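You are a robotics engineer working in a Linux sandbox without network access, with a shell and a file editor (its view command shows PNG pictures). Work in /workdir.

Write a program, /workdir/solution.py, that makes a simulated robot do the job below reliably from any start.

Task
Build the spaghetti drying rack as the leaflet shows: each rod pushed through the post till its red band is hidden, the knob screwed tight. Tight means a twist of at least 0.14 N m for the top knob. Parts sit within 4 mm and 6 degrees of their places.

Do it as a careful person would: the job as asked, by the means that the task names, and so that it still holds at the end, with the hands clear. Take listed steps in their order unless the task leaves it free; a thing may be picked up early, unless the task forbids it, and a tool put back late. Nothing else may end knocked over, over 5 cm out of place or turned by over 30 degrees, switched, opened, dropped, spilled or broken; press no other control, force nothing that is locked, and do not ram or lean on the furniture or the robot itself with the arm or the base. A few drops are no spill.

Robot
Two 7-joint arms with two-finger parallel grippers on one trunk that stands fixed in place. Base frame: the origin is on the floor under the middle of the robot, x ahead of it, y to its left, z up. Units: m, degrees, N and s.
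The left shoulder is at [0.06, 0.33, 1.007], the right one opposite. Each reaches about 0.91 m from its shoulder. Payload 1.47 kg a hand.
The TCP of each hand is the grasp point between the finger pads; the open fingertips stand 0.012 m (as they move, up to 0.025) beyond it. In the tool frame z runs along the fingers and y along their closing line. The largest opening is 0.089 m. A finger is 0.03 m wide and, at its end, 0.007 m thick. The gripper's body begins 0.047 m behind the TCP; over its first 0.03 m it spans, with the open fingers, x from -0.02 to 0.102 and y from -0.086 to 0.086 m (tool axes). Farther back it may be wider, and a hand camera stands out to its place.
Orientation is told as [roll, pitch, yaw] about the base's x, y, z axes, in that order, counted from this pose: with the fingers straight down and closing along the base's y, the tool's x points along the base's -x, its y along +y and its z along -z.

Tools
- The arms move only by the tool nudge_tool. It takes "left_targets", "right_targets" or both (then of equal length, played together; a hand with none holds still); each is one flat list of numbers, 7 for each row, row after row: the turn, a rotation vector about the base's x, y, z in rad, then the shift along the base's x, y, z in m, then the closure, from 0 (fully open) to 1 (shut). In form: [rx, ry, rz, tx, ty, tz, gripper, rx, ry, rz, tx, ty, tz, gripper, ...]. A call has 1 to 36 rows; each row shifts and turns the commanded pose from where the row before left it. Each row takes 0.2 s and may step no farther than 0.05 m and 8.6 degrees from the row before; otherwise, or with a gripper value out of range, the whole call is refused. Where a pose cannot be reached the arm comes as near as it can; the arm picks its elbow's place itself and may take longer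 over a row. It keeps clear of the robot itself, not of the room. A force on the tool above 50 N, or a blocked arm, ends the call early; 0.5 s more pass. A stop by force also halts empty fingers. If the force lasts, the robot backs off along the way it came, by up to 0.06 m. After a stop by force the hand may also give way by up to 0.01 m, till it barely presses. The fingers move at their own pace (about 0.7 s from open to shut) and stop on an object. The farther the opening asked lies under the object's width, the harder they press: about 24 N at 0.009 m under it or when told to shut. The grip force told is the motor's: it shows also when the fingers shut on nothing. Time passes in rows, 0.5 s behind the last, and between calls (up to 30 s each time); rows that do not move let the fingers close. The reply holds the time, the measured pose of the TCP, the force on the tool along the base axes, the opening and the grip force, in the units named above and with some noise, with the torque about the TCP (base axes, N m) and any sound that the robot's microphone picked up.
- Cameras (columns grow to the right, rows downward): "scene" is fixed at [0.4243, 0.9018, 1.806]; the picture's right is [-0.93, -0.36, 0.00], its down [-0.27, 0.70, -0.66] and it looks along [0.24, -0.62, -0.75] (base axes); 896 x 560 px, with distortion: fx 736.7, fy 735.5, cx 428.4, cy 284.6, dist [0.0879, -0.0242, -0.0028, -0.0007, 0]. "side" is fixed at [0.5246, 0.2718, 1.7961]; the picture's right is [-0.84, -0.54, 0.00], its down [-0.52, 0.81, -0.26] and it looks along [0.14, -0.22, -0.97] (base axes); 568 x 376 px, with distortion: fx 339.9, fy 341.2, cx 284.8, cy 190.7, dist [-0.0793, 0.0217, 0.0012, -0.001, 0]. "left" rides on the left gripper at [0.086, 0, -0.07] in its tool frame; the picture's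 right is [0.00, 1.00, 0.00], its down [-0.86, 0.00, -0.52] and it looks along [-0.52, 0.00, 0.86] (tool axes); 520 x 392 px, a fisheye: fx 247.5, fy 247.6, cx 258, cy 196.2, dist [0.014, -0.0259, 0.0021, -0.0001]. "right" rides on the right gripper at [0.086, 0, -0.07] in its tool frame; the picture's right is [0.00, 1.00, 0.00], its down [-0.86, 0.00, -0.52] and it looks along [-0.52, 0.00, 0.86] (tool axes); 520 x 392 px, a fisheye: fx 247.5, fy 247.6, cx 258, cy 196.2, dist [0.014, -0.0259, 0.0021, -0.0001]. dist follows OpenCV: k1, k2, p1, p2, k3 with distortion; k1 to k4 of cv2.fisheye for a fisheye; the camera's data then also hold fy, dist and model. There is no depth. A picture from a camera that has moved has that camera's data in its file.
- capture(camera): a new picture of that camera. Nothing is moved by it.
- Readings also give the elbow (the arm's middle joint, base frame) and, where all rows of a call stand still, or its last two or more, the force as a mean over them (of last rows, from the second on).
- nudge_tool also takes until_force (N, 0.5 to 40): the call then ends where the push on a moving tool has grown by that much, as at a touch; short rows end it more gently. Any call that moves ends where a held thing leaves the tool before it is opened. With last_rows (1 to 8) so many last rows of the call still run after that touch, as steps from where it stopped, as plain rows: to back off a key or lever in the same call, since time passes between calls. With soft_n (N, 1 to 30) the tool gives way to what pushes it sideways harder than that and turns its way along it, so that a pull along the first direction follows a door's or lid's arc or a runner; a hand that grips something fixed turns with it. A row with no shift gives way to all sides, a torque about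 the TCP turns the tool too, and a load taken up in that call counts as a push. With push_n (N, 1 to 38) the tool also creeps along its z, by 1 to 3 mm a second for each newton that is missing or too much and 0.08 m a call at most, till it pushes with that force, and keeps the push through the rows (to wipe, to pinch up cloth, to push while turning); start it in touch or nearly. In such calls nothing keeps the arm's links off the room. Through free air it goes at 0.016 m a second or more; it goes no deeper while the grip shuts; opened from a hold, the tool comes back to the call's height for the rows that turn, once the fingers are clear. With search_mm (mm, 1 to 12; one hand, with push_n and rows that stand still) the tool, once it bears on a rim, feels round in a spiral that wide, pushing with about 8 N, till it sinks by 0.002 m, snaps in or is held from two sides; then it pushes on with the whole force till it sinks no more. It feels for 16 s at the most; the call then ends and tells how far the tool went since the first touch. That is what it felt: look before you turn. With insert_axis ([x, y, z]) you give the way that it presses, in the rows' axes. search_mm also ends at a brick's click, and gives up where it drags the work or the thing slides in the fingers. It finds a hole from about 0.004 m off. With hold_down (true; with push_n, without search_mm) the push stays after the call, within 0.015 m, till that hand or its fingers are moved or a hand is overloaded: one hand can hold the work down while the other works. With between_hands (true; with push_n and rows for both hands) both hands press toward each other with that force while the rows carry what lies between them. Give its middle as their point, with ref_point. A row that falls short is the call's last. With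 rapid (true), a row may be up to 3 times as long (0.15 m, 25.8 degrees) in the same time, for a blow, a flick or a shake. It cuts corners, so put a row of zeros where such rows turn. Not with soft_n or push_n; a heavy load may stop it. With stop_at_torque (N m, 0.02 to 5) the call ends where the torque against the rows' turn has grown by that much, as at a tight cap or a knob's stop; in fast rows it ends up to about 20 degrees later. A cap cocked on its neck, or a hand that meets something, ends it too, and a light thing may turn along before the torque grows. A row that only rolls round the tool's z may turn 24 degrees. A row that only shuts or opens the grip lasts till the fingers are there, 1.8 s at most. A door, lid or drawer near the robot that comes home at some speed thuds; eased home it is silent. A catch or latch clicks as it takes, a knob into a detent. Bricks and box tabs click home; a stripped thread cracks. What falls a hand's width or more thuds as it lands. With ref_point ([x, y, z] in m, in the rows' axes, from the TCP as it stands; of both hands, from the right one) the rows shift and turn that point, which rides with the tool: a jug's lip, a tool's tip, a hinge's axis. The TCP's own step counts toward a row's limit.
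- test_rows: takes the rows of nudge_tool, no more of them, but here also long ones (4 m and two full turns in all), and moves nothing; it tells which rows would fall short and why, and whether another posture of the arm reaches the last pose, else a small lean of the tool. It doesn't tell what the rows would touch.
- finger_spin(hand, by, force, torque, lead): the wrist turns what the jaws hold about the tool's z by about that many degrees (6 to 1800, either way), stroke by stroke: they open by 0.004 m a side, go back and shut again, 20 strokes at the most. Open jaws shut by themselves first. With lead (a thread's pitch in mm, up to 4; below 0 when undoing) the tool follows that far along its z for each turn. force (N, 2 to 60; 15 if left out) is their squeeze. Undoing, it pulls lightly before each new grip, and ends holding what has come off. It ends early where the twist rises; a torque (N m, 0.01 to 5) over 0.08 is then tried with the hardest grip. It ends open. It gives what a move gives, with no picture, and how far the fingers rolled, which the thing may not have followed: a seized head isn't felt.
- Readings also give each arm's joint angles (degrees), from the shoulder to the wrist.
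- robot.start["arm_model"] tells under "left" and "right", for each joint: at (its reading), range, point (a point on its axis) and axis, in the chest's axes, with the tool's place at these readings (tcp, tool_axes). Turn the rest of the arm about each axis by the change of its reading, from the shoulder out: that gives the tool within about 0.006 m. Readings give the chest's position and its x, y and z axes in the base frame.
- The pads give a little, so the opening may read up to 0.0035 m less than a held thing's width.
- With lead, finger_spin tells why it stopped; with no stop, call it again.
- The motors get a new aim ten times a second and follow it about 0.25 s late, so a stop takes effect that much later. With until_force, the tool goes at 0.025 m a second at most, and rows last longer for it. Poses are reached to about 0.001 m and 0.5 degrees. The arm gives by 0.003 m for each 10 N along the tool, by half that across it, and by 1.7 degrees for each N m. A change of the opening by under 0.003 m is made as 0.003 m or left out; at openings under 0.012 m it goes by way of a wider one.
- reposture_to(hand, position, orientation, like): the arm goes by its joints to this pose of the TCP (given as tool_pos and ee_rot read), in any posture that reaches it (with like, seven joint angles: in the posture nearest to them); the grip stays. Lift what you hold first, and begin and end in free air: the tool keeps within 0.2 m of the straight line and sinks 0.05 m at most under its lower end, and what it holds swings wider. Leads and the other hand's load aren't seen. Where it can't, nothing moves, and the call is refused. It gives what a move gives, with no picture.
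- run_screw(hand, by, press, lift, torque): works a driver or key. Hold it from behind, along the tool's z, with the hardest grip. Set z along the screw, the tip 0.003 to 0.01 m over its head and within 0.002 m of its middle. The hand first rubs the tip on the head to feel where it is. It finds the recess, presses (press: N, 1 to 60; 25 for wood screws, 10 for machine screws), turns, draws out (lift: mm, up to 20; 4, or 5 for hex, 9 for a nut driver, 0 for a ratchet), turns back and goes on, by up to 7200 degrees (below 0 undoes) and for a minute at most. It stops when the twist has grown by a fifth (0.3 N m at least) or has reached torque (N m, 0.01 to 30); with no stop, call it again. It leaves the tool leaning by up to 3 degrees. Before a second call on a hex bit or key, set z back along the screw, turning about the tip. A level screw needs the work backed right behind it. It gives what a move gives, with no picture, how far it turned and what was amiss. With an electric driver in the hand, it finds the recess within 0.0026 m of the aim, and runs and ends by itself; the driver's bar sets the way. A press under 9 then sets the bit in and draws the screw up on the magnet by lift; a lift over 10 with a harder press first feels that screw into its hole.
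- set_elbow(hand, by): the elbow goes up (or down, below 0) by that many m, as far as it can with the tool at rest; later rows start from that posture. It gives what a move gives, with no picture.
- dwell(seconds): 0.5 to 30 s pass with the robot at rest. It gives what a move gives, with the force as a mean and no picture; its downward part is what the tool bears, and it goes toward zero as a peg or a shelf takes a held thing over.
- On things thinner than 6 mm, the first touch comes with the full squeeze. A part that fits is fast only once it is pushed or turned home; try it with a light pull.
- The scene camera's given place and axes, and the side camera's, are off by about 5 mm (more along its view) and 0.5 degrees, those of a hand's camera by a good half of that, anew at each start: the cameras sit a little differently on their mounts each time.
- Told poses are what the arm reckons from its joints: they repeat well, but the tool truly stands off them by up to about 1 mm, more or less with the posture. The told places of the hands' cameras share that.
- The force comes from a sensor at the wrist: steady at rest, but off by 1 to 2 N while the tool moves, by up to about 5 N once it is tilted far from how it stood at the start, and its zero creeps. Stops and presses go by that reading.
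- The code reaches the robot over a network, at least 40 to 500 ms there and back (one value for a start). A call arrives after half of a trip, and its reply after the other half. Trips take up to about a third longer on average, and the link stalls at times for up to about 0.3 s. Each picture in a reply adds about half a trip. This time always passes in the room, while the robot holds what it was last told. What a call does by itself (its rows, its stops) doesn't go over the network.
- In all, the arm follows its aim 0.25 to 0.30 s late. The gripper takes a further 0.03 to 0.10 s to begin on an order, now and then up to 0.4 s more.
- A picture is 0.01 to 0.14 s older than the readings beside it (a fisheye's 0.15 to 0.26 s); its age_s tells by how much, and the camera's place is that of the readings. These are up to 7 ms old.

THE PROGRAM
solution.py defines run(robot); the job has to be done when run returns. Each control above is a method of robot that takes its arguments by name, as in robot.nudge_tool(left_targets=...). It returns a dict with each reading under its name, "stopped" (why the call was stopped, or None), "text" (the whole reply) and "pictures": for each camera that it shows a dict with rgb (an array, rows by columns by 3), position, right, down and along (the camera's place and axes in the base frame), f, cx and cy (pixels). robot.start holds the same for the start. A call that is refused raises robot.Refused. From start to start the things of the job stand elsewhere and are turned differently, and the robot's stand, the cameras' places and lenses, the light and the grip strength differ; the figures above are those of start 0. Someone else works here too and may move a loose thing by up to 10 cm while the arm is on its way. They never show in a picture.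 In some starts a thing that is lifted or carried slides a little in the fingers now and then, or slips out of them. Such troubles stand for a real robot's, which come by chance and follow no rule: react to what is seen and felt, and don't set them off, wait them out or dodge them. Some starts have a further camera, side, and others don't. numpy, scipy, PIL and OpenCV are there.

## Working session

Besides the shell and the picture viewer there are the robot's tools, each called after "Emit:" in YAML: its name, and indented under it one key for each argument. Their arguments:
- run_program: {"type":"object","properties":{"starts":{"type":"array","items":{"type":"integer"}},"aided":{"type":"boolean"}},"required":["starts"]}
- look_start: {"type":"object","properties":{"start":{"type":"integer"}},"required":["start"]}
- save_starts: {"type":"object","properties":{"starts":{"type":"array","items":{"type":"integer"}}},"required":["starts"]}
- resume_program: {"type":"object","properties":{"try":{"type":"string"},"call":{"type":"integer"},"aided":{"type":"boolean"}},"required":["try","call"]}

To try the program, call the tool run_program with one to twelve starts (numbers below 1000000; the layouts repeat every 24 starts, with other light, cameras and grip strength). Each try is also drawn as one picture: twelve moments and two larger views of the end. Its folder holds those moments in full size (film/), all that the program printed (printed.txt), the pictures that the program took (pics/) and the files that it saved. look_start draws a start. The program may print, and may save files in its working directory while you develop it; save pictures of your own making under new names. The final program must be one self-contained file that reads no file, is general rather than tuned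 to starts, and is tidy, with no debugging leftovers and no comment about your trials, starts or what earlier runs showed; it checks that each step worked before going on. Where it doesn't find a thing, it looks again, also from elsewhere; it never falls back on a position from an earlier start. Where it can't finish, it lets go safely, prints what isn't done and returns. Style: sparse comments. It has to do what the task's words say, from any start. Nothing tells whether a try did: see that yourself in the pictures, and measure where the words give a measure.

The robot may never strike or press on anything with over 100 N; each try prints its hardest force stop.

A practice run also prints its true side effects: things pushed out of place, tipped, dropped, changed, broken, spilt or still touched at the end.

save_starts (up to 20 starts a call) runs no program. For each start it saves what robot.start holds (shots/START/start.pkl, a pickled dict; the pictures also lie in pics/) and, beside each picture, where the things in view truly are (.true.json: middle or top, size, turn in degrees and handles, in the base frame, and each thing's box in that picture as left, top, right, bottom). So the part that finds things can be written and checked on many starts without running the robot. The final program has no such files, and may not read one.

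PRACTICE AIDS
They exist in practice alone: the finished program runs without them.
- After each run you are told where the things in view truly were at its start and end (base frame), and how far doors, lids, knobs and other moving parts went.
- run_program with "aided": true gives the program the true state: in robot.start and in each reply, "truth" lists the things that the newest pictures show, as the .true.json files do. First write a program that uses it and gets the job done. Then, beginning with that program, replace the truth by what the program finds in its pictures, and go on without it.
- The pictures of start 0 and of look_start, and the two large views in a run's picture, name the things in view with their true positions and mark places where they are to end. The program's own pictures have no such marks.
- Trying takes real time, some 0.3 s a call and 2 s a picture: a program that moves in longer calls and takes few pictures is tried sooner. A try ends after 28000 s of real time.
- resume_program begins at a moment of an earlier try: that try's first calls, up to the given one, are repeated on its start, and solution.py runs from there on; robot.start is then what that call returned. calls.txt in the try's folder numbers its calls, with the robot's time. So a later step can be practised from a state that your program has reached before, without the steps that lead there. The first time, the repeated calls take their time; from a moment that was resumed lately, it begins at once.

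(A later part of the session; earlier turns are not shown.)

```bash
cd /workdir; cat src/e_arm.py; cat src/f_work.py
```

```text
# ---------------------------------------------------------------- arms

HANDS = LEFT, RIGHT = 'left', 'right'
FINGERS_DOWN = np.diag([-1.0, 1.0, -1.0])
OPEN, SPEED = 0.089, 0.24
EASY_POSTURES = np.array([(45, -45, -37, 140, -40, 45, 20), (-135, 45, 143, 140, -40, 45, 20)])


class Chain:
    """One arm's kinematics, for telling what it can reach."""

    def __init__(self, start, hand):
        model = start['arm_model'][hand]
        chest = frame(start['chest position'], Rotation.from_matrix(np.array(start['chest axes']).T).as_matrix())
        self.at, self.limits = np.radians(model['at']), np.radians(model['range'])
        self.points, self.axes = apply(chest, model['point']), unit(np.array(model['axis']) @ chest[:3, :3].T)
        self.tool = chest @ frame(model['tcp'], Rotation.from_matrix(np.array(model['tool_axes']).T).as_matrix())
        self.shoulder, self.roll_sense = self.points[0], self.axes[6] @ self.tool[:3, 2]

    def forward(self, joints):
        turns = Rotation.from_rotvec(self.axes * (joints - self.at)[:, None]).as_matrix()
        pose, points, axes = np.eye(4), [], []
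        for point, axis, rot in zip(self.points, self.axes, turns):
            points.append(apply(pose, point)), axes.append(pose[:3, :3] @ axis)
            pose = pose @ frame(point - rot @ point, rot)
        return pose @ self.tool, np.array(points), np.array(axes)

    def descend(self, goal, joints, rounds=60):
        joints = np.array(joints, float)
        for _ in range(rounds):
            tool, points, axes = self.forward(joints)
            error = step_between(tool, goal) * (1, 1, 1, 0.3, 0.3, 0.3)
            slopes = np.vstack([np.cross(axes, tool[:3, 3] - points).T, 0.3 * axes.T])
            inverse = slopes.T @ inv(slopes @ slopes.T + 1e-4 * np.eye(6))
            relax = -joints * (0, 0, 0.4, 0, 0.02, 0, 0)
            change = inverse @ error + relax - inverse @ (slopes @ relax)
            joints = np.clip(joints + change * min(1, 0.3 / max(abs(change).max(), 1e-9)),
                             self.limits[:, 0] + 0.05, self.limits[:, 1] - 0.05)
            if abs(change).max() < 2e-3:
                break
        return joints if norm(error) < 0.002 else None

    def reaches(self, goal):
        wrist = apply(goal, (0, 0, -0.247)) - self.shoulder
        sign = self.axes[0, 2]
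        facing = sign * np.radians(azimuth(wrist))
        level = hand_at((0, 0, 0), azimuth(wrist), angle(goal[:3, 2], -EZ))
        roll = sign * np.arctan2(level[:3, 1] @ goal[:3, 0], level[:3, 0] @ goal[:3, 0])
        for side, bend in ((0, 0.9), (0, -0.9), (1.2, 0.9), (-1.2, 0.9)):
            joints = self.descend(goal, (facing, 0.4, 0, 1.6, side, bend, np.clip(roll - side, -2.9, 2.9)))
            if joints is not None and abs(joints[4]) < 2.4:
                return True
        return False


class Arms:
    """Moves the hands and takes pictures."""

    def __init__(self, robot):
        self.robot, self.reading = robot, dict(robot.start)
        self.mounts = {camera: np.zeros(6) for camera in (*HANDS, 'scene')}
        self.chains = {h: Chain(robot.start, h) for h in HANDS}
        self.aim = {h: self.tool(h) for h in HANDS}
        self.closure = {h: 0.0 for h in HANDS}
        self.stopped, self.text = None, ''

    def tool(self, hand):
        rot = Rotation.from_euler('xyz', self.reading[hand + '_ee_rot'], degrees=True).as_matrix()
        return frame(self.reading[hand + '_tool_pos'], rot @ FINGERS_DOWN)

    def tools(self):
        return {h: self.tool(h) for h in HANDS}

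    def width(self, hand):
        return self.reading[hand + '_width']

    def force(self, hand):
        return np.array(self.reading[hand + '_contact_force'])

    def joints(self, hand):
        return np.array(self.reading[hand + '_joint angles'])

    def strained(self, hand):
        joints = self.joints(hand)
        return (abs(joints[::2]) > (155, 155, 110, 120)).any() or joints[5] < 10

    def call(self, control, **arguments):
        reply = getattr(self.robot, control)(**arguments)
        self.reading.update(reply)
        self.stopped, self.text = reply.get('stopped'), reply.get('text', '')
        return reply

    def look(self, camera):
        """A picture taken with both hands at rest, since it is older than the readings."""
        for _ in range(4):
            before = self.tools()
            time.sleep(0.3)
            picture = self.call('capture', camera=camera)['pictures'][camera]
            drift = abs(np.array([step_between(before[h], self.tool(h)) for h in HANDS]))
            if drift[:, :3].max() < 0.0008 and drift[:, 3:].max() < 0.004:
                break
        return View(camera, picture, self.tools(), {h: self.width(h) for h in HANDS}, self.mounts)

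    def rows(self, hand, poses):
        steps = [step_between(a, b) for a, b in zip([self.aim[hand]] + poses, poses)]
        return {hand + '_targets': [float(x) for step in steps for x in (*step[3:], *step[:3], self.closure[hand])]}

    def path(self, hand, goals, speed):
        """Straight lines through the goals, easing in and out, as poses for rows."""
        poses, last = [], self.aim[hand]
        for goal in goals:
            step = step_between(last, goal)
            n = int(np.ceil(1.5 * max(norm(step[:3]) / (0.2 * speed), np.degrees(norm(step[3:])) / 8.4, 1e-3)))
            t = np.arange(1, n + 1) / n
            poses += [stepped(last, step * s) for s in t * t * (3 - 2 * t)]
            last = goal
        return poses

    def can_follow(self, hand, goals):
        poses = self.path(hand, goals, SPEED)
        return 'fall short' not in self.robot.test_rows(**self.rows(hand, poses if len(poses) <= 36 else goals))['text']

    def play(self, hand, poses, **options):
        """Sends poses as rows; False if the call ended early."""
        for i in range(0, len(poses), 36):
            self.call('nudge_tool', **self.rows(hand, poses[i:i + 36]), **options)
            early = self.stopped or 'out of reach' in self.text
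            self.aim[hand] = self.tool(hand) if early or 'push_n' in options else poses[i:i + 36][-1]
            if early:
                return False
        return True

    def move(self, hand, *goals, speed=SPEED):
        """False if the hand was stopped on the way."""
        return self.play(hand, self.path(hand, goals, speed) + [goals[-1]] * 2)

    def go(self, hand, *goals, speed=SPEED):
        """A move through free air that has to arrive."""
        if not self.move(hand, *goals, speed=speed):
            raise Failed(f'the {hand} hand did not arrive ({self.stopped or "out of reach"})')
        miss = step_between(self.tool(hand), goals[-1])
        if (norm(miss[:3]) > 0.002 or norm(miss[3:]) > 0.012) and norm(self.force(hand)) < 6:
            self.aim[hand] = self.tool(hand)
            self.move(hand, goals[-1], speed=speed)

    def home_in(self, hand, goal, point=(0, 0, 0), within=0.0004, free=None):
        """Works round the arm's dead band until a point of the tool frame is at its place."""
        for _ in range(8):
            miss = apply(goal, point) - apply(self.tool(hand), point)
            if free is not None:
                miss -= free * (miss @ free)
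            if norm(miss) < within:
                break
            aim = frame(0.6 * miss) @ self.aim[hand]
            away = frame(0.003 * (-goal[:3, 2] if free is None else -free)) @ aim
            self.play(hand, [away, aim, aim, aim])

    def feel(self, hand, way, force, step=0.004):
        """Moves along way until a touch; True if there was one."""
        n = int(np.ceil(norm(way) / step))
        poses = [frame(np.asarray(way) * i / n) @ self.aim[hand] for i in range(1, n + 1)]
        return not self.play(hand, poses, until_force=force)

    def push_to(self, hand, miss):
        """Shifts the hand until miss(), the shift that is still wanted, has all but gone."""
        for _ in range(4):
            if norm(miss()) > 0.0006 and self.feel(hand, miss(), 15, step=0.005):
                return

    def grip(self, hand, width=0.0):
        self.closure[hand] = float(np.clip(1 - width / OPEN, 0, 1))
        self.play(hand, [self.aim[hand]])
        return self.width(hand)

    def repose(self, hand, goal):
        """Goes to the goal by the joints, in a posture far from their ends; False if there is no such way."""
        angles = Rotation.from_matrix(goal[:3, :3] @ FINGERS_DOWN).as_euler('xyz', degrees=True)
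        for like in sorted(EASY_POSTURES, key=lambda joints: norm(joints - self.joints(hand))):
            try:
                self.call('reposture_to', hand=hand, position=goal[:3, 3].tolist(), orientation=angles.tolist(),
                          like=like.tolist())
            except self.robot.Refused:
                continue
            self.aim[hand] = self.tool(hand) if self.stopped else goal
            return not self.stopped
        return False


# ---------------------------------------------------------------- looking round, picking and placing

HOME = {LEFT: hand_at((0.47, 0.33, 1.07), -10, 42), RIGHT: hand_at((0.47, -0.30, 1.07), 10, 42)}
SIDES = (0, 55), (-55, 15), (55, 15), (-35, 50), (35, 50), (0, 10), (-70, 55), (70, 55)
ALOFT, BOARD_H, LOW, SLOW = 1.27, 0.03, 0.011, 0.08
LATTICE = np.mgrid[-1:1:3j, -1:1:5j, -1:1:9j].reshape(3, -1).T
SWEEP, BARS = np.hypot(FOOT_L, FOOT_W) / 2, (LowerFoot, UpperFoot, Post)
HELD, SLID = give((1.5, 1, 1.5), (0.7, 3, 0.7)), give((8, 2, 8), (2, 15, 2))


def other_hand(hand):
    return RIGHT if hand == LEFT else LEFT


def between(a, b):
    """Poses on the straight way from a to b."""
    step = step_between(a, b)
    n = int(max(norm(step[:3]) / 0.015, norm(step[3:]) / 0.08)) + 1
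    return [stepped(a, step * i / n) for i in range(1, n + 1)]


def at_height(pose, z):
    return frame((*pose[:2, 3], max(z, pose[2, 3])), pose[:3, :3])


def tilt_of(pose):
    return np.degrees(np.arctan2(pose[2, 0], -pose[2, 2]))


def rolls(body, pose):
    """Whether it is the knob, on its side: from a drop of a few centimetres it would skid off the table."""
    return isinstance(body.shape, Knob) and abs(pose[2, 2]) < 0.7


def resting_give(body):
    """How far a fit may move a loose part."""
    if isinstance(body.shape, Knob):
        return give(4, 0.1) if abs(body.axis[2]) > 0.7 else give(3, (8, 8, 0.1))
    if isinstance(body.shape, Post):
        return give(3, (1, 2, 8))
    return give(3, (1, 2, 0.1)) if isinstance(body.shape, Rod) else give(3, (0.3, 1, 3))


def fit_mounts(views, parts, reach):
    """Fits the hands' cameras on their mounts, by the finger pads and the parts together."""
    pads = [Body(Pads(), np.eye(4), hand) for hand in HANDS]
    gives = [give(0.001, 0.001)] * len(pads) + [resting_give(body) for body in parts]
    fit(views, pads + parts, gives, reach=reach, calibrate=HANDS)


class Workshop(Arms):
    """Knows where the parts are, and moves them without touching others."""

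    def __init__(self, robot):
        super().__init__(robot)
        self.loose, self.built, self.lost, self.came_from = [], [], [], {}
        self.table, self.table_edge, self.bare, self.site = 0.0, 0.0, None, None

    @property
    def bodies(self):
        return self.built + self.loose

    def parts(self, kind):
        return [body for body in self.loose if isinstance(body.shape, kind)]

    def gaps(self, hand, pose, width=None, ignore=()):
        """The room that the hand and its load would have at that pose to each solid, the table first."""
        tools, other = {**self.tools(), hand: pose}, other_hand(hand)
        moving = placed(pose, gripper_solids(width or self.width(hand)) + [HAND_CAMERA])
        moving += solids_of([b for b in self.bodies if b.hand == hand], tools)
        fixed = [box((0.7, 0, self.table - 0.5), (1, 1, 0.5))]
        fixed += placed(tools[other], gripper_solids(self.width(other)) + [HAND_CAMERA])
        return gaps(moving, fixed + solids_of([b for b in self.bodies if b.hand != hand and b not in ignore], tools))

    def clearance(self, hand, pose, width=None, ignore=()):
        return self.gaps(hand, pose, width, ignore).min()

    def fits(self, hand, pose, width, ignore=()):
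        """Whether the hand is clear at that pose, also of the boards and whatever else lies on the table."""
        solids = placed(pose, gripper_solids(width)[:2] + [HAND_CAMERA])
        points = np.vstack([apply(at, LATTICE * half) for at, half in solids])
        low = points[(points[:, 2] < self.table + BOARD_H) & (points[:, 0] > self.table_edge + 0.012)]
        cells = np.clip(np.round((low - GRID[0, 0])[:, :2] / CELL).astype(int), 0, np.array(self.bare.shape) - 1)
        return self.bare[tuple(cells.T)].all() and self.clearance(hand, pose, width, ignore) > 0.0015

    def reaches(self, hand, *poses):
        return all(self.chains[hand].reaches(pose) for pose in poses)

    def routes(self, hand, start, goal):
        yield [goal]
        top, outward = max(start[2, 3], goal[2, 3]), np.sign(HOME[hand][1, 3]) * EY
        inward = [frame(0.15 * unit((self.chains[hand].shoulder - end[:3, 3]) * (1, 1, 0))) for end in (start, goal)]
        for z in (top, top + 0.04, top + 0.1, top + 0.2):
            over = [at_height(start, z), at_height(goal, z)]
            yield over + [goal]
            yield [shift(z=0.05) @ stepped(over[0], step_between(*over) / 3) @ turn(EY, -23), goal]
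            for aside in (frame(-0.12 * EX), frame(0.15 * outward - 0.05 * EX)):
                yield [over[0], aside @ stepped(over[0], step_between(*over) / 2), over[1], goal]
            for aside in (frame(0.07 * outward), frame(-0.07 * EX)):
                yield [aside @ start, aside @ over[0], over[1], goal]
                yield [over[0], aside @ over[1], aside @ goal, goal]
                yield [aside @ start, aside @ over[0], aside @ over[1], aside @ goal, goal]
            yield [shift(z=0.03) @ start, inward[0] @ over[0], over[1], goal]
            yield [over[0], inward[1] @ over[1], shift(z=0.03) @ goal, goal]
        yield [at_height(start, top), HOME[hand], at_height(goal, top), goal]

    def is_free(self, hand, poses, room, floor=0.0):
        """Whether the hand keeps that much room on the straight ways through the poses, or what it has at the ends."""
        first, last = (self.gaps(hand, pose) for pose in (poses[0], poses[-1]))
        least = np.minimum(room + floor * (np.arange(len(first)) == 0), np.minimum(first, np.maximum(last, 0)) - 0.002)
        return all((self.gaps(hand, pose) >= least).all() for a, b in zip(poses, poses[1:]) for pose in between(a, b))

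    def find_route(self, hand, goal):
        """The first route that is free and within the arm's reach."""
        start = self.aim[hand]
        routes = [[b for a, b in zip([start] + route, route) if norm(step_between(a, b)) > 1e-6] or [goal]
                  for route in self.routes(hand, start, goal)]
        for room in (0.015, 0.006, 0.002):
            for i, route in enumerate(routes):
< truncated lines 309-360 >
...he hand swings wide on that way."""
        up = at_height(self.aim[hand], ALOFT)
        if self.is_free(hand, [self.aim[hand], up], 0.008):
            self.move(hand, up)
        if self.tool(hand)[2, 3] > ALOFT - 0.05:
            self.repose(hand, at_height(HOME[hand], ALOFT))
        self.travel(hand, HOME[hand])

    def close_views(self, hand, point, count, depth=0.14, sides=SIDES):
        """Pictures of a point from several sides (heading, tilt), as far as the hand gets there."""
        views = []
        for heading, tilt in sides:
            pose = hand_at(point, heading, tilt, depth)
            room = self.gaps(hand, pose)
            if len(views) < count and room.min() > 0.02 and room[0] > 0.04 and self.reaches(hand, pose):
                try:
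                    self.travel(hand, pose)
                    views.append(self.look(hand))
                except Failed:
                    continue
        return views

    def find_loose(self, views, shapes):
        """Adds the rods that lie about and those of the parts named that are not known yet."""
        shapes = [shape for shape in shapes if not self.parts(type(shape))]
        hand_views = [view for view in views if view.camera in HANDS][::-1]
        self.loose += find_rods(hand_views, self.table, self.built, self.parts(Rod))
        self.loose += find_bars(views, self.table, [s for s in shapes if not isinstance(s, Knob)], self.bodies)
        knob = any(isinstance(s, Knob) for s in shapes) and find_knob(views, self.table, self.bodies)
        self.loose += [knob] if knob else []

    def sift_loose(self):
        """Drops the sightings that are poor or that double a better one."""
        self.loose = [b for b in self.loose if b.score > 0.42 and not any(doubles(b, other) for other in self.loose)]

    def lose(self, body):
        """Forgets a part that is not where it was thought, and notes where to look for it."""
        self.lost.append(apply(body.world(self.tools()), (0, 0, body.shape.middle)))
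        self.loose.remove(body)

    def calibrate(self):
        """Finds the parts, and how the hands' cameras sit on their mounts; gives the pictures."""
        self.mounts.update({camera: np.zeros(6) for camera in self.mounts})
        for hand in (RIGHT, LEFT):
            if not self.repose(hand, HOME[hand]):
                self.go_home(hand)
        views, scene = [self.look(hand) for hand in HANDS], self.look('scene')
        self.table, self.loose = part_level(views + [scene]) - FOOT_H, []
        self.find_loose(views, [kind() for kind in BARS])
        for hand in HANDS:
            near = [b.middle for b in self.loose if isinstance(b.shape, Rod) == (hand == RIGHT)]
            if not near:
                raise Failed('the parts are not in sight')
            views += self.close_views(hand, np.minimum(np.mean(near, 0), (0.68, 1, 1)), 3)
            self.go_home(hand)
        fit_mounts(views, [], 6)
        for reach in (10, 4):
            fit(views, self.loose, [3 * resting_give(body) for body in self.loose], reach=reach)
        earlier = self.parts(BARS)
        self.table, self.loose = np.median([body.middle[2] for body in self.loose]) - FOOT_H, []
        self.find_loose(views, [kind() for kind in (*BARS, Knob)])
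        for body in earlier:
            again = self.parts(type(body.shape))
            if body.score > max([0.65] + [other.score + 0.05 for other in again]):
                self.loose = [other for other in self.loose if other not in again] + [body]
        for reach in (4, 2.5):
            fit_mounts(views, [body for body in self.loose if body.score > 0.42], reach)
        self.sift_loose()
        if not self.loose:
            raise Failed('the parts are not in sight')
        return views, scene

    def first_look(self):
        """Finds the parts, the table's height and where it is bare."""
        for least in (0.72, 0.68, 0.0):
            views, scene = self.calibrate()
            bars = self.parts(BARS)
            if sum(body.score for body in bars) >= 3 * least:
                break
        self.table = min((b.middle[2] - b.shape.rests for b in bars), default=self.table)
        for reach in (15, 5):
            fit([scene], self.loose, [give(0.1, 0.01)] * len(self.loose), reach=reach, calibrate=('scene',))
        self.bare = bare_table(views + [scene], self.table)
        for body in self.loose:
            if body.middle[2] - body.shape.rests < self.table + 0.004:
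                self.bare |= footprint(body, 0.014)
        self.table_edge = GRID[(self.bare[:, abs(GRID[0, :, 1]) < 0.4].mean(1) > 0.5).argmax(), 0, 0]

    def room(self, ignore=()):
        """For each cell, the distance to the nearest thing on the table, and to the table's front edge."""
        inset = GRID[..., 0] - self.table_edge
        free = self.bare | (inset < 0.012)
        for body in self.bodies:
            if body.hand is None and body not in ignore:
                free = free & ~footprint(body, 0.003)
        return cv2.distanceTransform(free.astype(np.uint8), cv2.DIST_L2, 5) * CELL, inset

    def spots(self, body, radius, near, offsets=((0, 0, 0),), from_edge=0.045):
        """Places, the nearest first, at which the table is free that far round each of the offsets."""
        room, inset = self.room([body])
        free = (room > radius) & (inset > 0.0)
        if self.built:
            free &= norm((GRID - self.built[0].at)[..., :2], axis=-1) > SWEEP + radius
        fits = inset > from_edge
        for offset in offsets:
            fits &= np.roll(free, -np.round(np.divide(offset[:2], CELL)).astype(int), (0, 1))
        points = GRID[::6, ::6][fits[::6, ::6]] + self.table * EZ
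        return sorted(points, key=lambda point: norm(point[:2] - near[:2]))

    def refit(self, views, body):
        """Corrects a loose part's pose from close pictures; the last one has to show it."""
        fit(views, [body], [resting_give(body)], self.bodies, reach=5)
        fit(views[-1:], [body], [give(0.3, 0.1)], self.bodies, reach=1.5)
        if body.score < 0.6:
            self.lose(body)
            raise Failed(f'the {body.shape.name} is not where it was')

    def check_hold(self, body, views=None):
        """Measures how the part sits in the fingers, which may have changed."""
        views = views or [self.look(body.hand)]
        if self.width(body.hand) < 0.006:
            raise Failed(f'the {body.shape.name} slipped out')
        slid, others = Body(body.shape, body.pose, body.hand), [b for b in self.bodies if b is not body]
        fit(views, [body], [HELD], others, reach=3)
        fit(views, [slid], [SLID], others, reach=12)
        slide(views, slid, along(body.shape.axis, 0.01 if isinstance(body.shape, Knob) else 0.06), others)
        fit(views, [slid], [SLID], others)
        if slid.score > body.score + 0.06:
            body.pose, body.score = slid.pose, slid.score
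        if body.score < 0.45:
            raise Failed(f'the {body.shape.name} does not sit well in the fingers')

    def can_take(self, hand, body, grasp, opening):
        poses = [shift(z=height) @ body.pose @ grasp for height in (0, 0.03, 0.07)]
        above = solids_of([b for b in self.loose if b is not body], self.tools())
        buried = gaps(placed(shift(z=0.014) @ body.pose, body.shape.solids), above).min() < -0.002
        clear = not buried and all(self.fits(hand, pose, opening, [body]) for pose in poses)
        return clear and self.reaches(hand, poses[0], poses[-1])

    def reach_down(self, hand, body, grasp, opening):
        """Lowers the open fingers round a loose part; False if they meet something on the way."""
        self.approach(hand, shift(z=0.075) @ body.pose @ grasp)
        self.grip(hand, opening)
        views = [self.look(hand)]
        self.refit(views, body)
        self.go(hand, shift(z=0.035) @ body.pose @ grasp)
        self.refit(views + [self.look(hand)], body)
        goal = body.pose @ grasp
        self.go(hand, shift(z=0.03) @ goal, speed=0.05)
        for _ in range(2):
            self.feel(hand, (0, 0, (goal - self.aim[hand])[2, 3]), 4)
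            if self.tool(hand)[2, 3] < goal[2, 3] + 0.004:
                return True
        self.go(hand, shift(z=0.06) @ goal, speed=0.1)
        return False

    def take(self, hand, body, grasps, opening):
        """Picks a loose part up by the first of the grasps (tool poses in its frame) that the fingers get to."""
        if not any(self.reach_down(hand, body, grasp, opening) for grasp in grasps):
            self.lose(body)
            raise Failed(f'the fingers met something above the {body.shape.name}')
        if not body.shape.grips[0] < self.grip(hand) < body.shape.grips[1]:
            self.grip(hand, opening)
            self.lose(body)
            raise Failed(f'the fingers missed the {body.shape.name}')
        self.came_from[hand], lift = (body.pose, opening), LOW if rolls(body, body.pose) else 0.04
        body.pose, body.hand = inv(self.tool(hand)) @ body.pose, hand
        self.go(hand, shift(z=lift) @ self.aim[hand], speed=0.1)
        self.check_hold(body)

    def let_go(self, body):
        hand = body.hand
        body.pose, body.hand = body.world(self.tools()), None
        self.grip(hand, self.came_from.pop(hand)[1])

    def ferry(self, knob, place):
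        """Carries the knob slowly and on end to its place, and tips it just above the table where there is room."""
        hand, goal = knob.hand, place @ inv(knob.pose)
        angles = np.linspace(0, tilt_of(goal) - tilt_of(self.aim[hand]), 10)

        def has_room(arc):
            return all(self.fits(hand, pose, self.width(hand)) for pose in arc) and self.reaches(hand, arc[0], arc[-1])

        if rolls(knob, knob.world(self.tools())):
            arc = [self.aim[hand] @ turn(EY, a, knob.middle) for a in angles]
            if has_room(arc) and self.can_follow(hand, arc):
                self.go(hand, *arc)
            self.go(hand, shift(z=0.04 - LOW) @ self.aim[hand], speed=SLOW)
        elif rolls(knob, place):
            arc = [shift(z=LOW) @ goal @ turn(EY, -a, knob.middle) for a in angles[::-1]]
            if has_room(arc):
                self.travel(hand, shift(z=0.04 - LOW) @ arc[0], SLOW)
                if self.can_follow(hand, arc):
                    return self.go(hand, *arc, speed=SLOW)
        self.travel(hand, shift(z=0.04) @ goal, SLOW)

    def put(self, body, place):
        """Sets a held part down and takes the hand away."""
        hand = body.hand
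        if isinstance(body.shape, Knob):
            self.ferry(body, place)
        else:
            self.travel(hand, shift(z=0.04) @ place @ inv(body.pose))
        self.check_hold(body)
        self.go(hand, shift(z=0.008) @ place @ inv(body.pose), speed=0.08)
        self.feel(hand, (0, 0, -0.014), 3, step=0.002)
        if self.width(hand) < 0.006:
            raise Failed(f'the {body.shape.name} slipped out')
        self.let_go(body)
        self.go(hand, shift(z=0.07) @ self.aim[hand], speed=0.12)
        body.pose = frame((*body.at[:2], place[2, 3]), place[:3, :3])

    def can_put(self, hand, body, pose, opening):
        return self.fits(hand, pose, opening, [body]) and self.reaches(hand, pose, shift(z=0.07) @ pose)

    def carry(self, body, options, first=LEFT):
        """Moves a loose part by the first of the options (grasp, opening, places) that a hand can manage."""
        for grasp, opening, places in options:
            for hand in (first, other_hand(first)):
                if self.can_take(hand, body, grasp, opening):
                    for place in places:
                        if self.can_put(hand, body, place @ grasp, opening):
                            self.make_way(hand)
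                            self.take(hand, body, [grasp], opening)
                            self.put(body, place)
                            return hand
        self.draw_near(body)
        raise Failed(f'the {body.shape.name} lay out of reach')

    def draw_near(self, body):
        """Hooks the open fingers behind a part and draws it towards the robot, though not near the table's edge."""
        if isinstance(body.shape, Rod) and body.at[2] > self.table + 0.02:
            return
        half = FOOT_W / 2 if body.shape.axis is EX else body.shape.rests
        for hand in sorted(HANDS, key=lambda h: norm(body.middle - self.chains[h].shoulder)):
            radial = unit((body.middle - self.chains[hand].shoulder) * (1, 1, 0))
            across = unit(np.cross(EZ, body.axis))
            across *= np.sign(across @ radial)
            way = min(0.11, (body.middle[0] - self.table_edge - 0.12) / max(across[0], 0.1))
            for tilt in (30, 42, 55) if way > 0.03 else ():
                behind = half + 0.008 + 0.016 * np.tan(np.radians(tilt))
                corner = body.middle + behind * across - (body.shape.rests - 0.012) * EZ * (body.shape.rests > 0.012)
                hook = hand_at(corner, azimuth(across), tilt, tip_reach(OPEN)) @ shift(x=0.015)
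                if (self.clearance(hand, hook, OPEN, ignore=[body]) > 0.002
                        and self.reaches(hand, hook, shift(z=0.05) @ hook)):
                    self.make_way(hand)
                    self.grip(hand, OPEN)
                    self.travel(hand, shift(z=0.05) @ hook)
                    self.refit([self.look(hand)], body)
                    if not self.feel(hand, (0, 0, -0.05), 4):
                        self.feel(hand, -way * across, 8, step=0.005)
                        self.go(hand, frame(0.01 * across) @ self.aim[hand], speed=0.05)
                    return self.go(hand, shift(z=0.06) @ self.aim[hand], speed=0.1)

    def make_way(self, hand):
        self.rest(other_hand(hand))

    def rest(self, hand):
        if norm(step_between(self.aim[hand], HOME[hand])) > 0.01 or self.closure[hand]:
            self.free_hand(hand)

    def free_hand(self, hand):
        """Puts back what the hand holds, or lets go of the rack, and takes the hand to its lookout."""
        self.aim[hand] = self.tool(hand)
        for body in [b for b in self.loose if b.hand == hand]:
            if self.width(hand) > 0.006:
                self.put_back(body)
            self.lose(body)
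        if self.closure[hand] == 1:
            self.grip(hand, max(self.width(hand) + 0.022 * (self.width(hand) > 0.015), 0.02))
        if self.table and self.clearance(hand, self.aim[hand]) < 0.02:
            self.withdraw(hand)
        self.go_home(hand)
        self.grip(hand, OPEN)

    def put_back(self, body):
        hand = body.hand
        try:
            if self.clearance(hand, self.aim[hand]) < 0.02:
                self.go(hand, shift(z=0.035) @ self.aim[hand], speed=0.08)
            self.travel(hand, shift(z=0.04) @ self.came_from[hand][0] @ inv(body.pose))
        except Failed:
            self.aim[hand] = self.tool(hand)
        self.feel(hand, (0, 0, self.table - self.aim[hand][2, 3]), 3, step=0.005)
        self.let_go(body)
```

```bash
cd /workdir; sed -n 1,300p src/g_job.py
```

```text
# ---------------------------------------------------------------- the job

BUILD_YAW, ROD_HEADING, POST_LAG, POST_PLAY, KNOB_GRIP, TIGHT = 45, 80, 8, 1.5, 0.04, 0.14
ROD_GRASPS = (0.07, 58), (0.056, 60), (0.045, 62), (0.09, 58), (0.1, 45)
ALONG_ROD = 0, -0.05, 0.05, -0.1, 0.1
NEARBY = 0.003 * np.mgrid[-10:11, -10:11, 0:1].reshape(3, -1).T
TIPPING, FOOT_HEADING, FROM_EDGE = (-27, 63), 50, (0.13, 0.1, 0.075, 0.045)
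ABOVE = (0, 25), (-45, 22), (45, 22), (-20, 12), (20, 35), (-80, 25)
FLANKS = ((15, 68), (25, 68), (35, 68)), ((95, 68), (85, 68), (75, 68))
RINGS = (0.0011, 0), (0.0022, 0), (0.0018, 45)
SEARCH = np.array([0 * EX] * 2 + [radius * bearing(start + a) for radius, start in RINGS for a in (0, 180, 90, 270)])
SEATED_POST, STANDING_FOOT = give(2, (1, 1, 3)), give((3, 3, 0.3), (0.1, 0.1, 3))


def facing(place, held, heading):
    """The tool pose that brings a round part to its place with the camera towards heading."""
    tool = place @ inv(held)
    return turn(place[:3, 2], heading - azimuth(tool[:3, 0]), place[:3, 3]) @ tool


def foot_grasps(foot, offsets=(0.045, 0.07, 0.09)):
    grasps = [(turn(EZ, flip) @ hand_at((-offset, 0, FOOT_H - 0.002), 0, tilt), offset * 400 + tilt)
              for offset in offsets for tilt in (0, 25, 45) for flip in (0, 180)]
    grasps.sort(key=lambda g: g[1] + 0.05 * abs(azimuth((foot.pose @ g[0])[:3, 0])))
    return [grasp for grasp, _ in grasps]


def knob_hold(middle, heading, tilt):
    return hand_at(middle, heading, tilt, 0.0184) @ shift(x=0.003)


def axis_grasp(body, height, sense, tilt, depth):
    """A grasp across a lying round part, in the part's frame."""
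    point = apply(body.pose, (0, 0, height))
    slope = np.degrees(np.arcsin(sense * body.axis[2]))
    return inv(body.pose) @ hand_at(point, azimuth(sense * body.axis), tilt + slope, depth)


def corner_depth(tilt, under):
    """The depth of a tilted grasp at which the fingers' lowest corner is that far under the point taken."""
    return 0.025 + (0.015 * np.sin(np.radians(tilt)) - under) / np.cos(np.radians(tilt))


class Job(Workshop):
    def __init__(self, robot):
        super().__init__(robot)
        self.base = self.post = self.knob = None
        self.tight, self.checks_due, self.tries = False, 0, Counter()
        self.lift = self.lead = 0.0
        self.mishaps = Failed, robot.Refused, ValueError

    def part(self, kind):
        if not self.parts(kind):
            raise Failed(f'the {kind.name} is not in sight')
        return self.parts(kind)[0]

    def add(self, body):
        if body in self.loose:
            self.loose.remove(body)
        self.built.append(body)
        return body

    def fit_rack(self, views, reach=3):
        """Follows the feet and the post, which has some play in them; one that shows badly goes with the other."""
        self.seat_post()
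        before = {body: body.pose for body in (self.base, self.post) if body}
        fit(views, list(before), [STANDING_FOOT, SEATED_POST][:len(before)], self.bodies, reach)
        if self.post and self.base.score < 0.6:
            self.seek_rack(views)
        best = best_of(before)
        for body, pose in before.items():
            if body.score < 0.4:
                body.pose = frame(best.at - before[best][:3, 3]) @ pose if best.score >= 0.4 else pose
        if best.score < 0.4:
            raise Failed('the rack is not where it was')
        if self.post and (self.post.shape.filled == RODS or abs(self.seen_lead()) > 7):
            self.post.pose = self.post.pose @ turn(EZ, -self.seen_lead())

    def seat_post(self):
        """Keeps the post's height near that of its seat, since pictures from above show it poorly."""
        if self.post:
            rise = self.post.at[2] - self.base.at[2] - FOOT_H
            self.post.pose = shift(z=np.clip(rise, -0.002, 0.005) - rise) @ self.post.pose

    def seen_lead(self):
        """How far the post seems turned in the feet."""
        return wrap(azimuth(self.post.pose[:3, 0]) - azimuth(self.base.axis), 90)

    def seek_rack(self, views):
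        """Looks for the rack beyond the reach of a fit, in case it has been pushed or leans."""
        base = Body(self.base.shape, self.base.pose)
        slide(views, base, NEARBY, [self.post])
        fit(views, [base], [STANDING_FOOT], [self.post], reach=4)
        if base.score > max(0.6, self.base.score + 0.15):
            seat = upright(base.at + FOOT_H * EZ, azimuth(self.post.pose[:3, 0]))
            lean = twist(np.r_[0, 0, 0, np.cross(EZ, apply(inv(seat), self.post_top())) / POST_H])
            posts = [Body(self.post.shape, pose) for pose in (seat, seat @ lean)]
            for post in posts:
                fit(views, [post], [SEATED_POST], [base], reach=4)
            for body, found in ((self.base, base), (self.post, best_of(posts + [self.post]))):
                body.pose, body.score = found.pose, found.score

    def post_top(self):
        return apply(self.post.pose, POST_H * EZ)

    def rods_in(self):
        return self.post.shape.filled if self.post else 0

    def choose_site(self, movable=(LowerFoot, Knob)):
        """A place where the feet can turn and both hands reach the post."""
        room, inset = self.room(self.parts(movable))
        distance = norm((GRID - self.chains[LEFT].shoulder)[..., :2], axis=-1)
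        cost = (0.5 * distance + 10 * np.maximum(SWEEP + 0.008 - room, 0) + np.maximum(SWEEP + 0.03 - room, 0)
                + 3 * np.maximum(0.11 - inset, 0) + 8 * np.maximum(distance - 0.605, 0) + (inset < 0.06))
        offset, tilt = ROD_GRASPS[0]
        for i in np.argsort(cost[::2, ::2], axis=None)[:400:4]:
            site = GRID[::2, ::2].reshape(-1, 3)[i] + self.table * EZ
            top = site + (FOOT_H + POST_H) * EZ
            threading = hand_at(top - offset * bearing(ROD_HEADING), ROD_HEADING, tilt)
            if self.reaches(LEFT, hand_at(top + 0.07 * EZ, 0)) and self.reaches(RIGHT, threading):
                self.site = site
                return
        raise Failed('there is no room to build the rack')

    def handy(self, point):
        """Whether the left arm gets to a point past the finished rack."""
        way, rack = ((p - self.chains[LEFT].shoulder)[:2] for p in (point, self.base.at if self.base else self.site))
        return norm(np.clip(rack @ way / (way @ way), 0, 1) * way - rack) > SWEEP + 0.06

    def tipping_place(self, knob):
        """A spot, well in from the table's edge, and a heading at which the left hand can tip the knob over."""
        for inset, heading in product(FROM_EDGE, (0, -40, -80)):
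            spots = self.spots(knob, 0.04, self.chains[LEFT].shoulder, (0 * EX, 0.1 * bearing(heading)), inset)
            for spot in spots[:30:3]:
                poses = [knob_hold(spot + 0.0185 * EZ + 0.01 * EX, heading, tilt) for tilt in TIPPING]
                if all(self.can_put(LEFT, knob, pose, 0.06) for pose in poses):
                    return [(spot, heading)]
        return []

    def waiting_places(self, knob):
        """Spots at which the left hand can take the knob later, those well in from the table's edge first."""
        for inset in FROM_EDGE:
            spots = [s for s in self.spots(knob, 0.03, self.chains[LEFT].shoulder, from_edge=inset) if self.handy(s)]
            free = (s for s in spots[:40:2] if self.can_put(LEFT, knob, hand_at(s + (0.01, 0, KNOB_GRIP), 0), 0.056))
            yield from islice(free, 4)

    def knob_moves(self, knob):
        """Ways to pick the knob up and set it down, those that leave it nearest to ready first."""
        lies, moves, bench = abs(knob.axis[2]) < 0.7, [], self.tipping_place(knob)
        headings = sorted(wrap(azimuth(knob.axis) + np.arange(0, 360, 90)), key=abs) if lies else (0, -35, 35, -70, 70)
        spots = list(self.waiting_places(knob))
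        for heading in headings:
            slope = np.degrees(np.arctan2(knob.axis @ bearing(heading), -knob.axis[2]))
            by_ends = abs(knob.axis @ bearing(heading + 90)) > 0.7
            for tip in (0,) if by_ends else (wrap(180 - slope), 90, -90, 0):
                for tilt in (tilt for tilt in (0, *TIPPING, 30, 50) if -31 < tilt + tip < 68):
                    rise = 0 if by_ends else round(-np.cos(np.radians(slope + tip)))
                    grasp = inv(knob.pose) @ knob_hold(knob.middle, heading, tilt)
                    ready = [(spot, end) for spot in spots for end in (0, -40, 40)] if rise == 1 else []
                    halfway = [(spot, end + way) for spot, end in bench for way in ((90, -90) if by_ends else (0,))]
                    for rank, ends in ((2, ready), (rise, halfway * bool(rise < 1 or tip))):
                        places = [knob_hold(spot + 0.0185 * EZ, end, tilt + tip) @ inv(grasp) for spot, end in ends]
                        moves += [(-rank, abs(heading) + abs(tip) / 2, (grasp, 0.06, places))] if places else []
        return [move for *_, move in sorted(moves, key=lambda move: move[:2])]

    def knob_grasp(self, knob):
        grasps = [inv(knob.pose) @ hand_at(knob.at + KNOB_GRIP * EZ, heading) for heading in (0, -40, 40, -80, 80)]
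        return next((grasp for grasp in grasps if self.can_take(LEFT, knob, grasp, 0.056)), None)

    def ready_knob(self):
        """Stands the knob upright where the left hand can take it once the rods are in."""
        for _ in range(6):
            knob = self.part(Knob)
            hand = LEFT if knob.middle[1] > 0 else RIGHT
            self.make_way(hand)
            if self.strained(hand):
                self.go_home(hand)
            views = self.close_views(hand, knob.middle, 2, depth=0.1)
            seen = knob_at(views, knob.middle, [b for b in self.bodies if b is not knob]) if views else knob
            if seen.score < 0.55:
                self.lose(knob)
                raise Failed('the knob is not where it was')
            knob.pose = seen.pose
            if abs(knob.axis[2]) > 0.7:
                knob.pose = frame(knob.middle) @ turn(EX, 0 if knob.axis[2] > 0 else 180) @ shift(z=-KNOB_H / 2)
            if knob.axis[2] > 0.7 and (self.rods_in() or self.handy(knob.at)) and self.knob_grasp(knob) is not None:
                return knob
            self.carry(knob, self.knob_moves(knob), hand)
        raise Failed('the knob does not stand upright')

    def bring(self, body, grasps, opening, hand, wanted):
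        """Lays a long part down at a place where wanted() finds a grasp on it for that hand."""
        near, places = np.array([0.66, 1.2 * HOME[hand][1, 3]]), []
        for yaw in (0, 30, -30, 60, -60, 90, -90):
            level = turn(np.cross(body.axis, EZ), -np.degrees(np.arcsin(body.axis[2])))
            for spot in self.spots(body, 0.04, near, along(bearing(yaw), 0.12, 0.03))[:3]:
                for way in (0,) if isinstance(body.shape, Post) else (0, 180):
                    rot = (turn(EZ, yaw + way - azimuth(body.axis)) @ level @ body.pose)[:3, :3]
                    place = frame(spot + body.shape.rests * EZ, rot) @ shift(z=-body.shape.middle)
                    places.append((norm(spot[:2] - near) + abs(yaw) / 400, place))
        places.sort(key=lambda entry: entry[0])
        places = list(islice((place for _, place in places if wanted(Body(body.shape, place)) is not None), 12))
        self.carry(body, [(grasp, opening, places) for grasp in grasps], hand)

    def lay_lower_foot(self):
        if any(norm((knob.middle - self.site)[:2]) < SWEEP + 0.03 for knob in self.parts(Knob)):
            self.choose_site(LowerFoot)
        foot = self.part(LowerFoot)
        options = []
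        for grasp in foot_grasps(foot):
            places = [upright(self.site, BUILD_YAW + flip) for flip in (0, 180)]
            options.append((grasp, 0.066, sorted(places, key=lambda p: abs(azimuth((p @ grasp)[:3, 0])))))
        hand = self.carry(foot, options)
        fit([self.look(hand)], [foot], [give((4, 4, 1), (0.1, 0.1, 4))], self.bodies, reach=5)
        if foot.score < 0.6:
            self.lose(foot)
            raise Failed('the lower foot does not lie where it should')
        self.base = self.add(foot)

    def lower_in(self, body, seat, depth, point, sight):
        """Lowers a held part by depth into the seat that seat() gives; sight() looks and gives a shift for the aim."""
        hand = body.hand

        def short():
            return body.world(self.tools())[2, 3] - seat()[2, 3]

        for offset in SEARCH:
            self.go(hand, shift(z=depth + 0.006) @ seat() @ inv(body.pose), speed=0.06)
            goal = frame(sight()) @ seat() @ frame(offset) @ inv(body.pose)
            self.go(hand, shift(z=depth + 0.003) @ goal, speed=0.04)
            self.home_in(hand, shift(z=depth + 0.003) @ goal, apply(body.pose, point), within=0.0003, free=-EZ)
            for force in (6, 14):
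                if short() > 0.003:
                    self.feel(hand, (0, 0, -short() - 0.005), force, step=0.002)
            if self.width(hand) < 0.006:
                raise Failed(f'the {body.shape.name} slipped out')
            if short() < 0.35 * depth:
                return
            self.go(hand, shift(z=depth + 0.005 - short()) @ self.tool(hand), speed=0.04)
        raise Failed(f'the {body.shape.name} does not go in')

    def upper_foot_grasp(self, foot):
        return next((g for g in foot_grasps(foot, (0.045, 0.065)) if self.can_take(LEFT, foot, g, 0.062)), None)

    def cross_upper_foot(self):
        foot = self.part(UpperFoot)
        grasp = self.upper_foot_grasp(foot)
        if grasp is None:
            return self.bring(foot, foot_grasps(foot), 0.062, LEFT, self.upper_foot_grasp)
        self.make_way(LEFT)
        self.take(LEFT, foot, [grasp], 0.062)
        flip = min((90, -90), key=lambda a: abs(azimuth((self.base.pose @ turn(EZ, a) @ grasp)[:3, 0])))

        def seat():
            return self.base.pose @ turn(EZ, flip)

        def sight():
            views = [self.look(LEFT)]
            self.check_hold(foot, views)
            self.fit_rack(views, reach=2)
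            return np.zeros(3)

        self.travel(LEFT, shift(z=0.05) @ seat() @ inv(foot.pose))
        self.fit_rack([self.look(LEFT)], reach=5)
        self.lower_in(foot, seat, FOOT_H / 2, (0, 0, 0), sight)
        self.let_go(foot)
        self.go(LEFT, shift(z=0.08) @ self.aim[LEFT], speed=0.12)
        self.loose.remove(foot)
        if not self.see_cross([self.look(LEFT)]):
            self.lost.append(foot.middle)
            raise Failed('the feet are not joined')

    def see_cross(self, views):
        cross = Body(Cross(), self.base.pose)
        fit(views, [cross], [STANDING_FOOT], reach=3)
        if cross.score > 0.72:
            self.base, self.built = cross, [cross]
        return self.base is cross

    def turn_cross(self, degrees):
        """Turns the joined feet on the table by the upper one."""
        grasps = [self.base.pose @ turn(EZ, a) @ hand_at((-0.05, 0, FOOT_H - 0.002), 0) for a in (90, -90)]
        start = min(grasps, key=lambda g: abs(wrap(azimuth(g[:3, 0]) + degrees / 2 + 20)))
        self.make_way(LEFT)
        self.grip(LEFT, 0.066)
        self.travel(LEFT, shift(z=0.05) @ start)
        self.feel(LEFT, (0, 0, -0.05), 4)
        self.grip(LEFT)
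        turns = [turn(EZ, a, self.base.at) for a in np.linspace(0, degrees, int(abs(degrees) / 4) + 2)[1:]]
        self.play(LEFT, [t @ start for t in turns + turns[-1:] * 2])
        self.base.pose = turns[-1] @ self.base.pose
        self.grip(LEFT, 0.066)
        self.go(LEFT, shift(z=0.08) @ self.aim[LEFT], speed=0.12)
        self.fit_rack([self.look(LEFT)], reach=8)

    def post_grasp(self, post):
        grasps = [axis_grasp(post, height, 1, 0, 0.01) for height in (0.12, 0.1, 0.08) if abs(azimuth(post.axis)) < 100]
        return next((grasp for grasp in grasps if self.can_take(LEFT, post, grasp, 0.056)), None)
```

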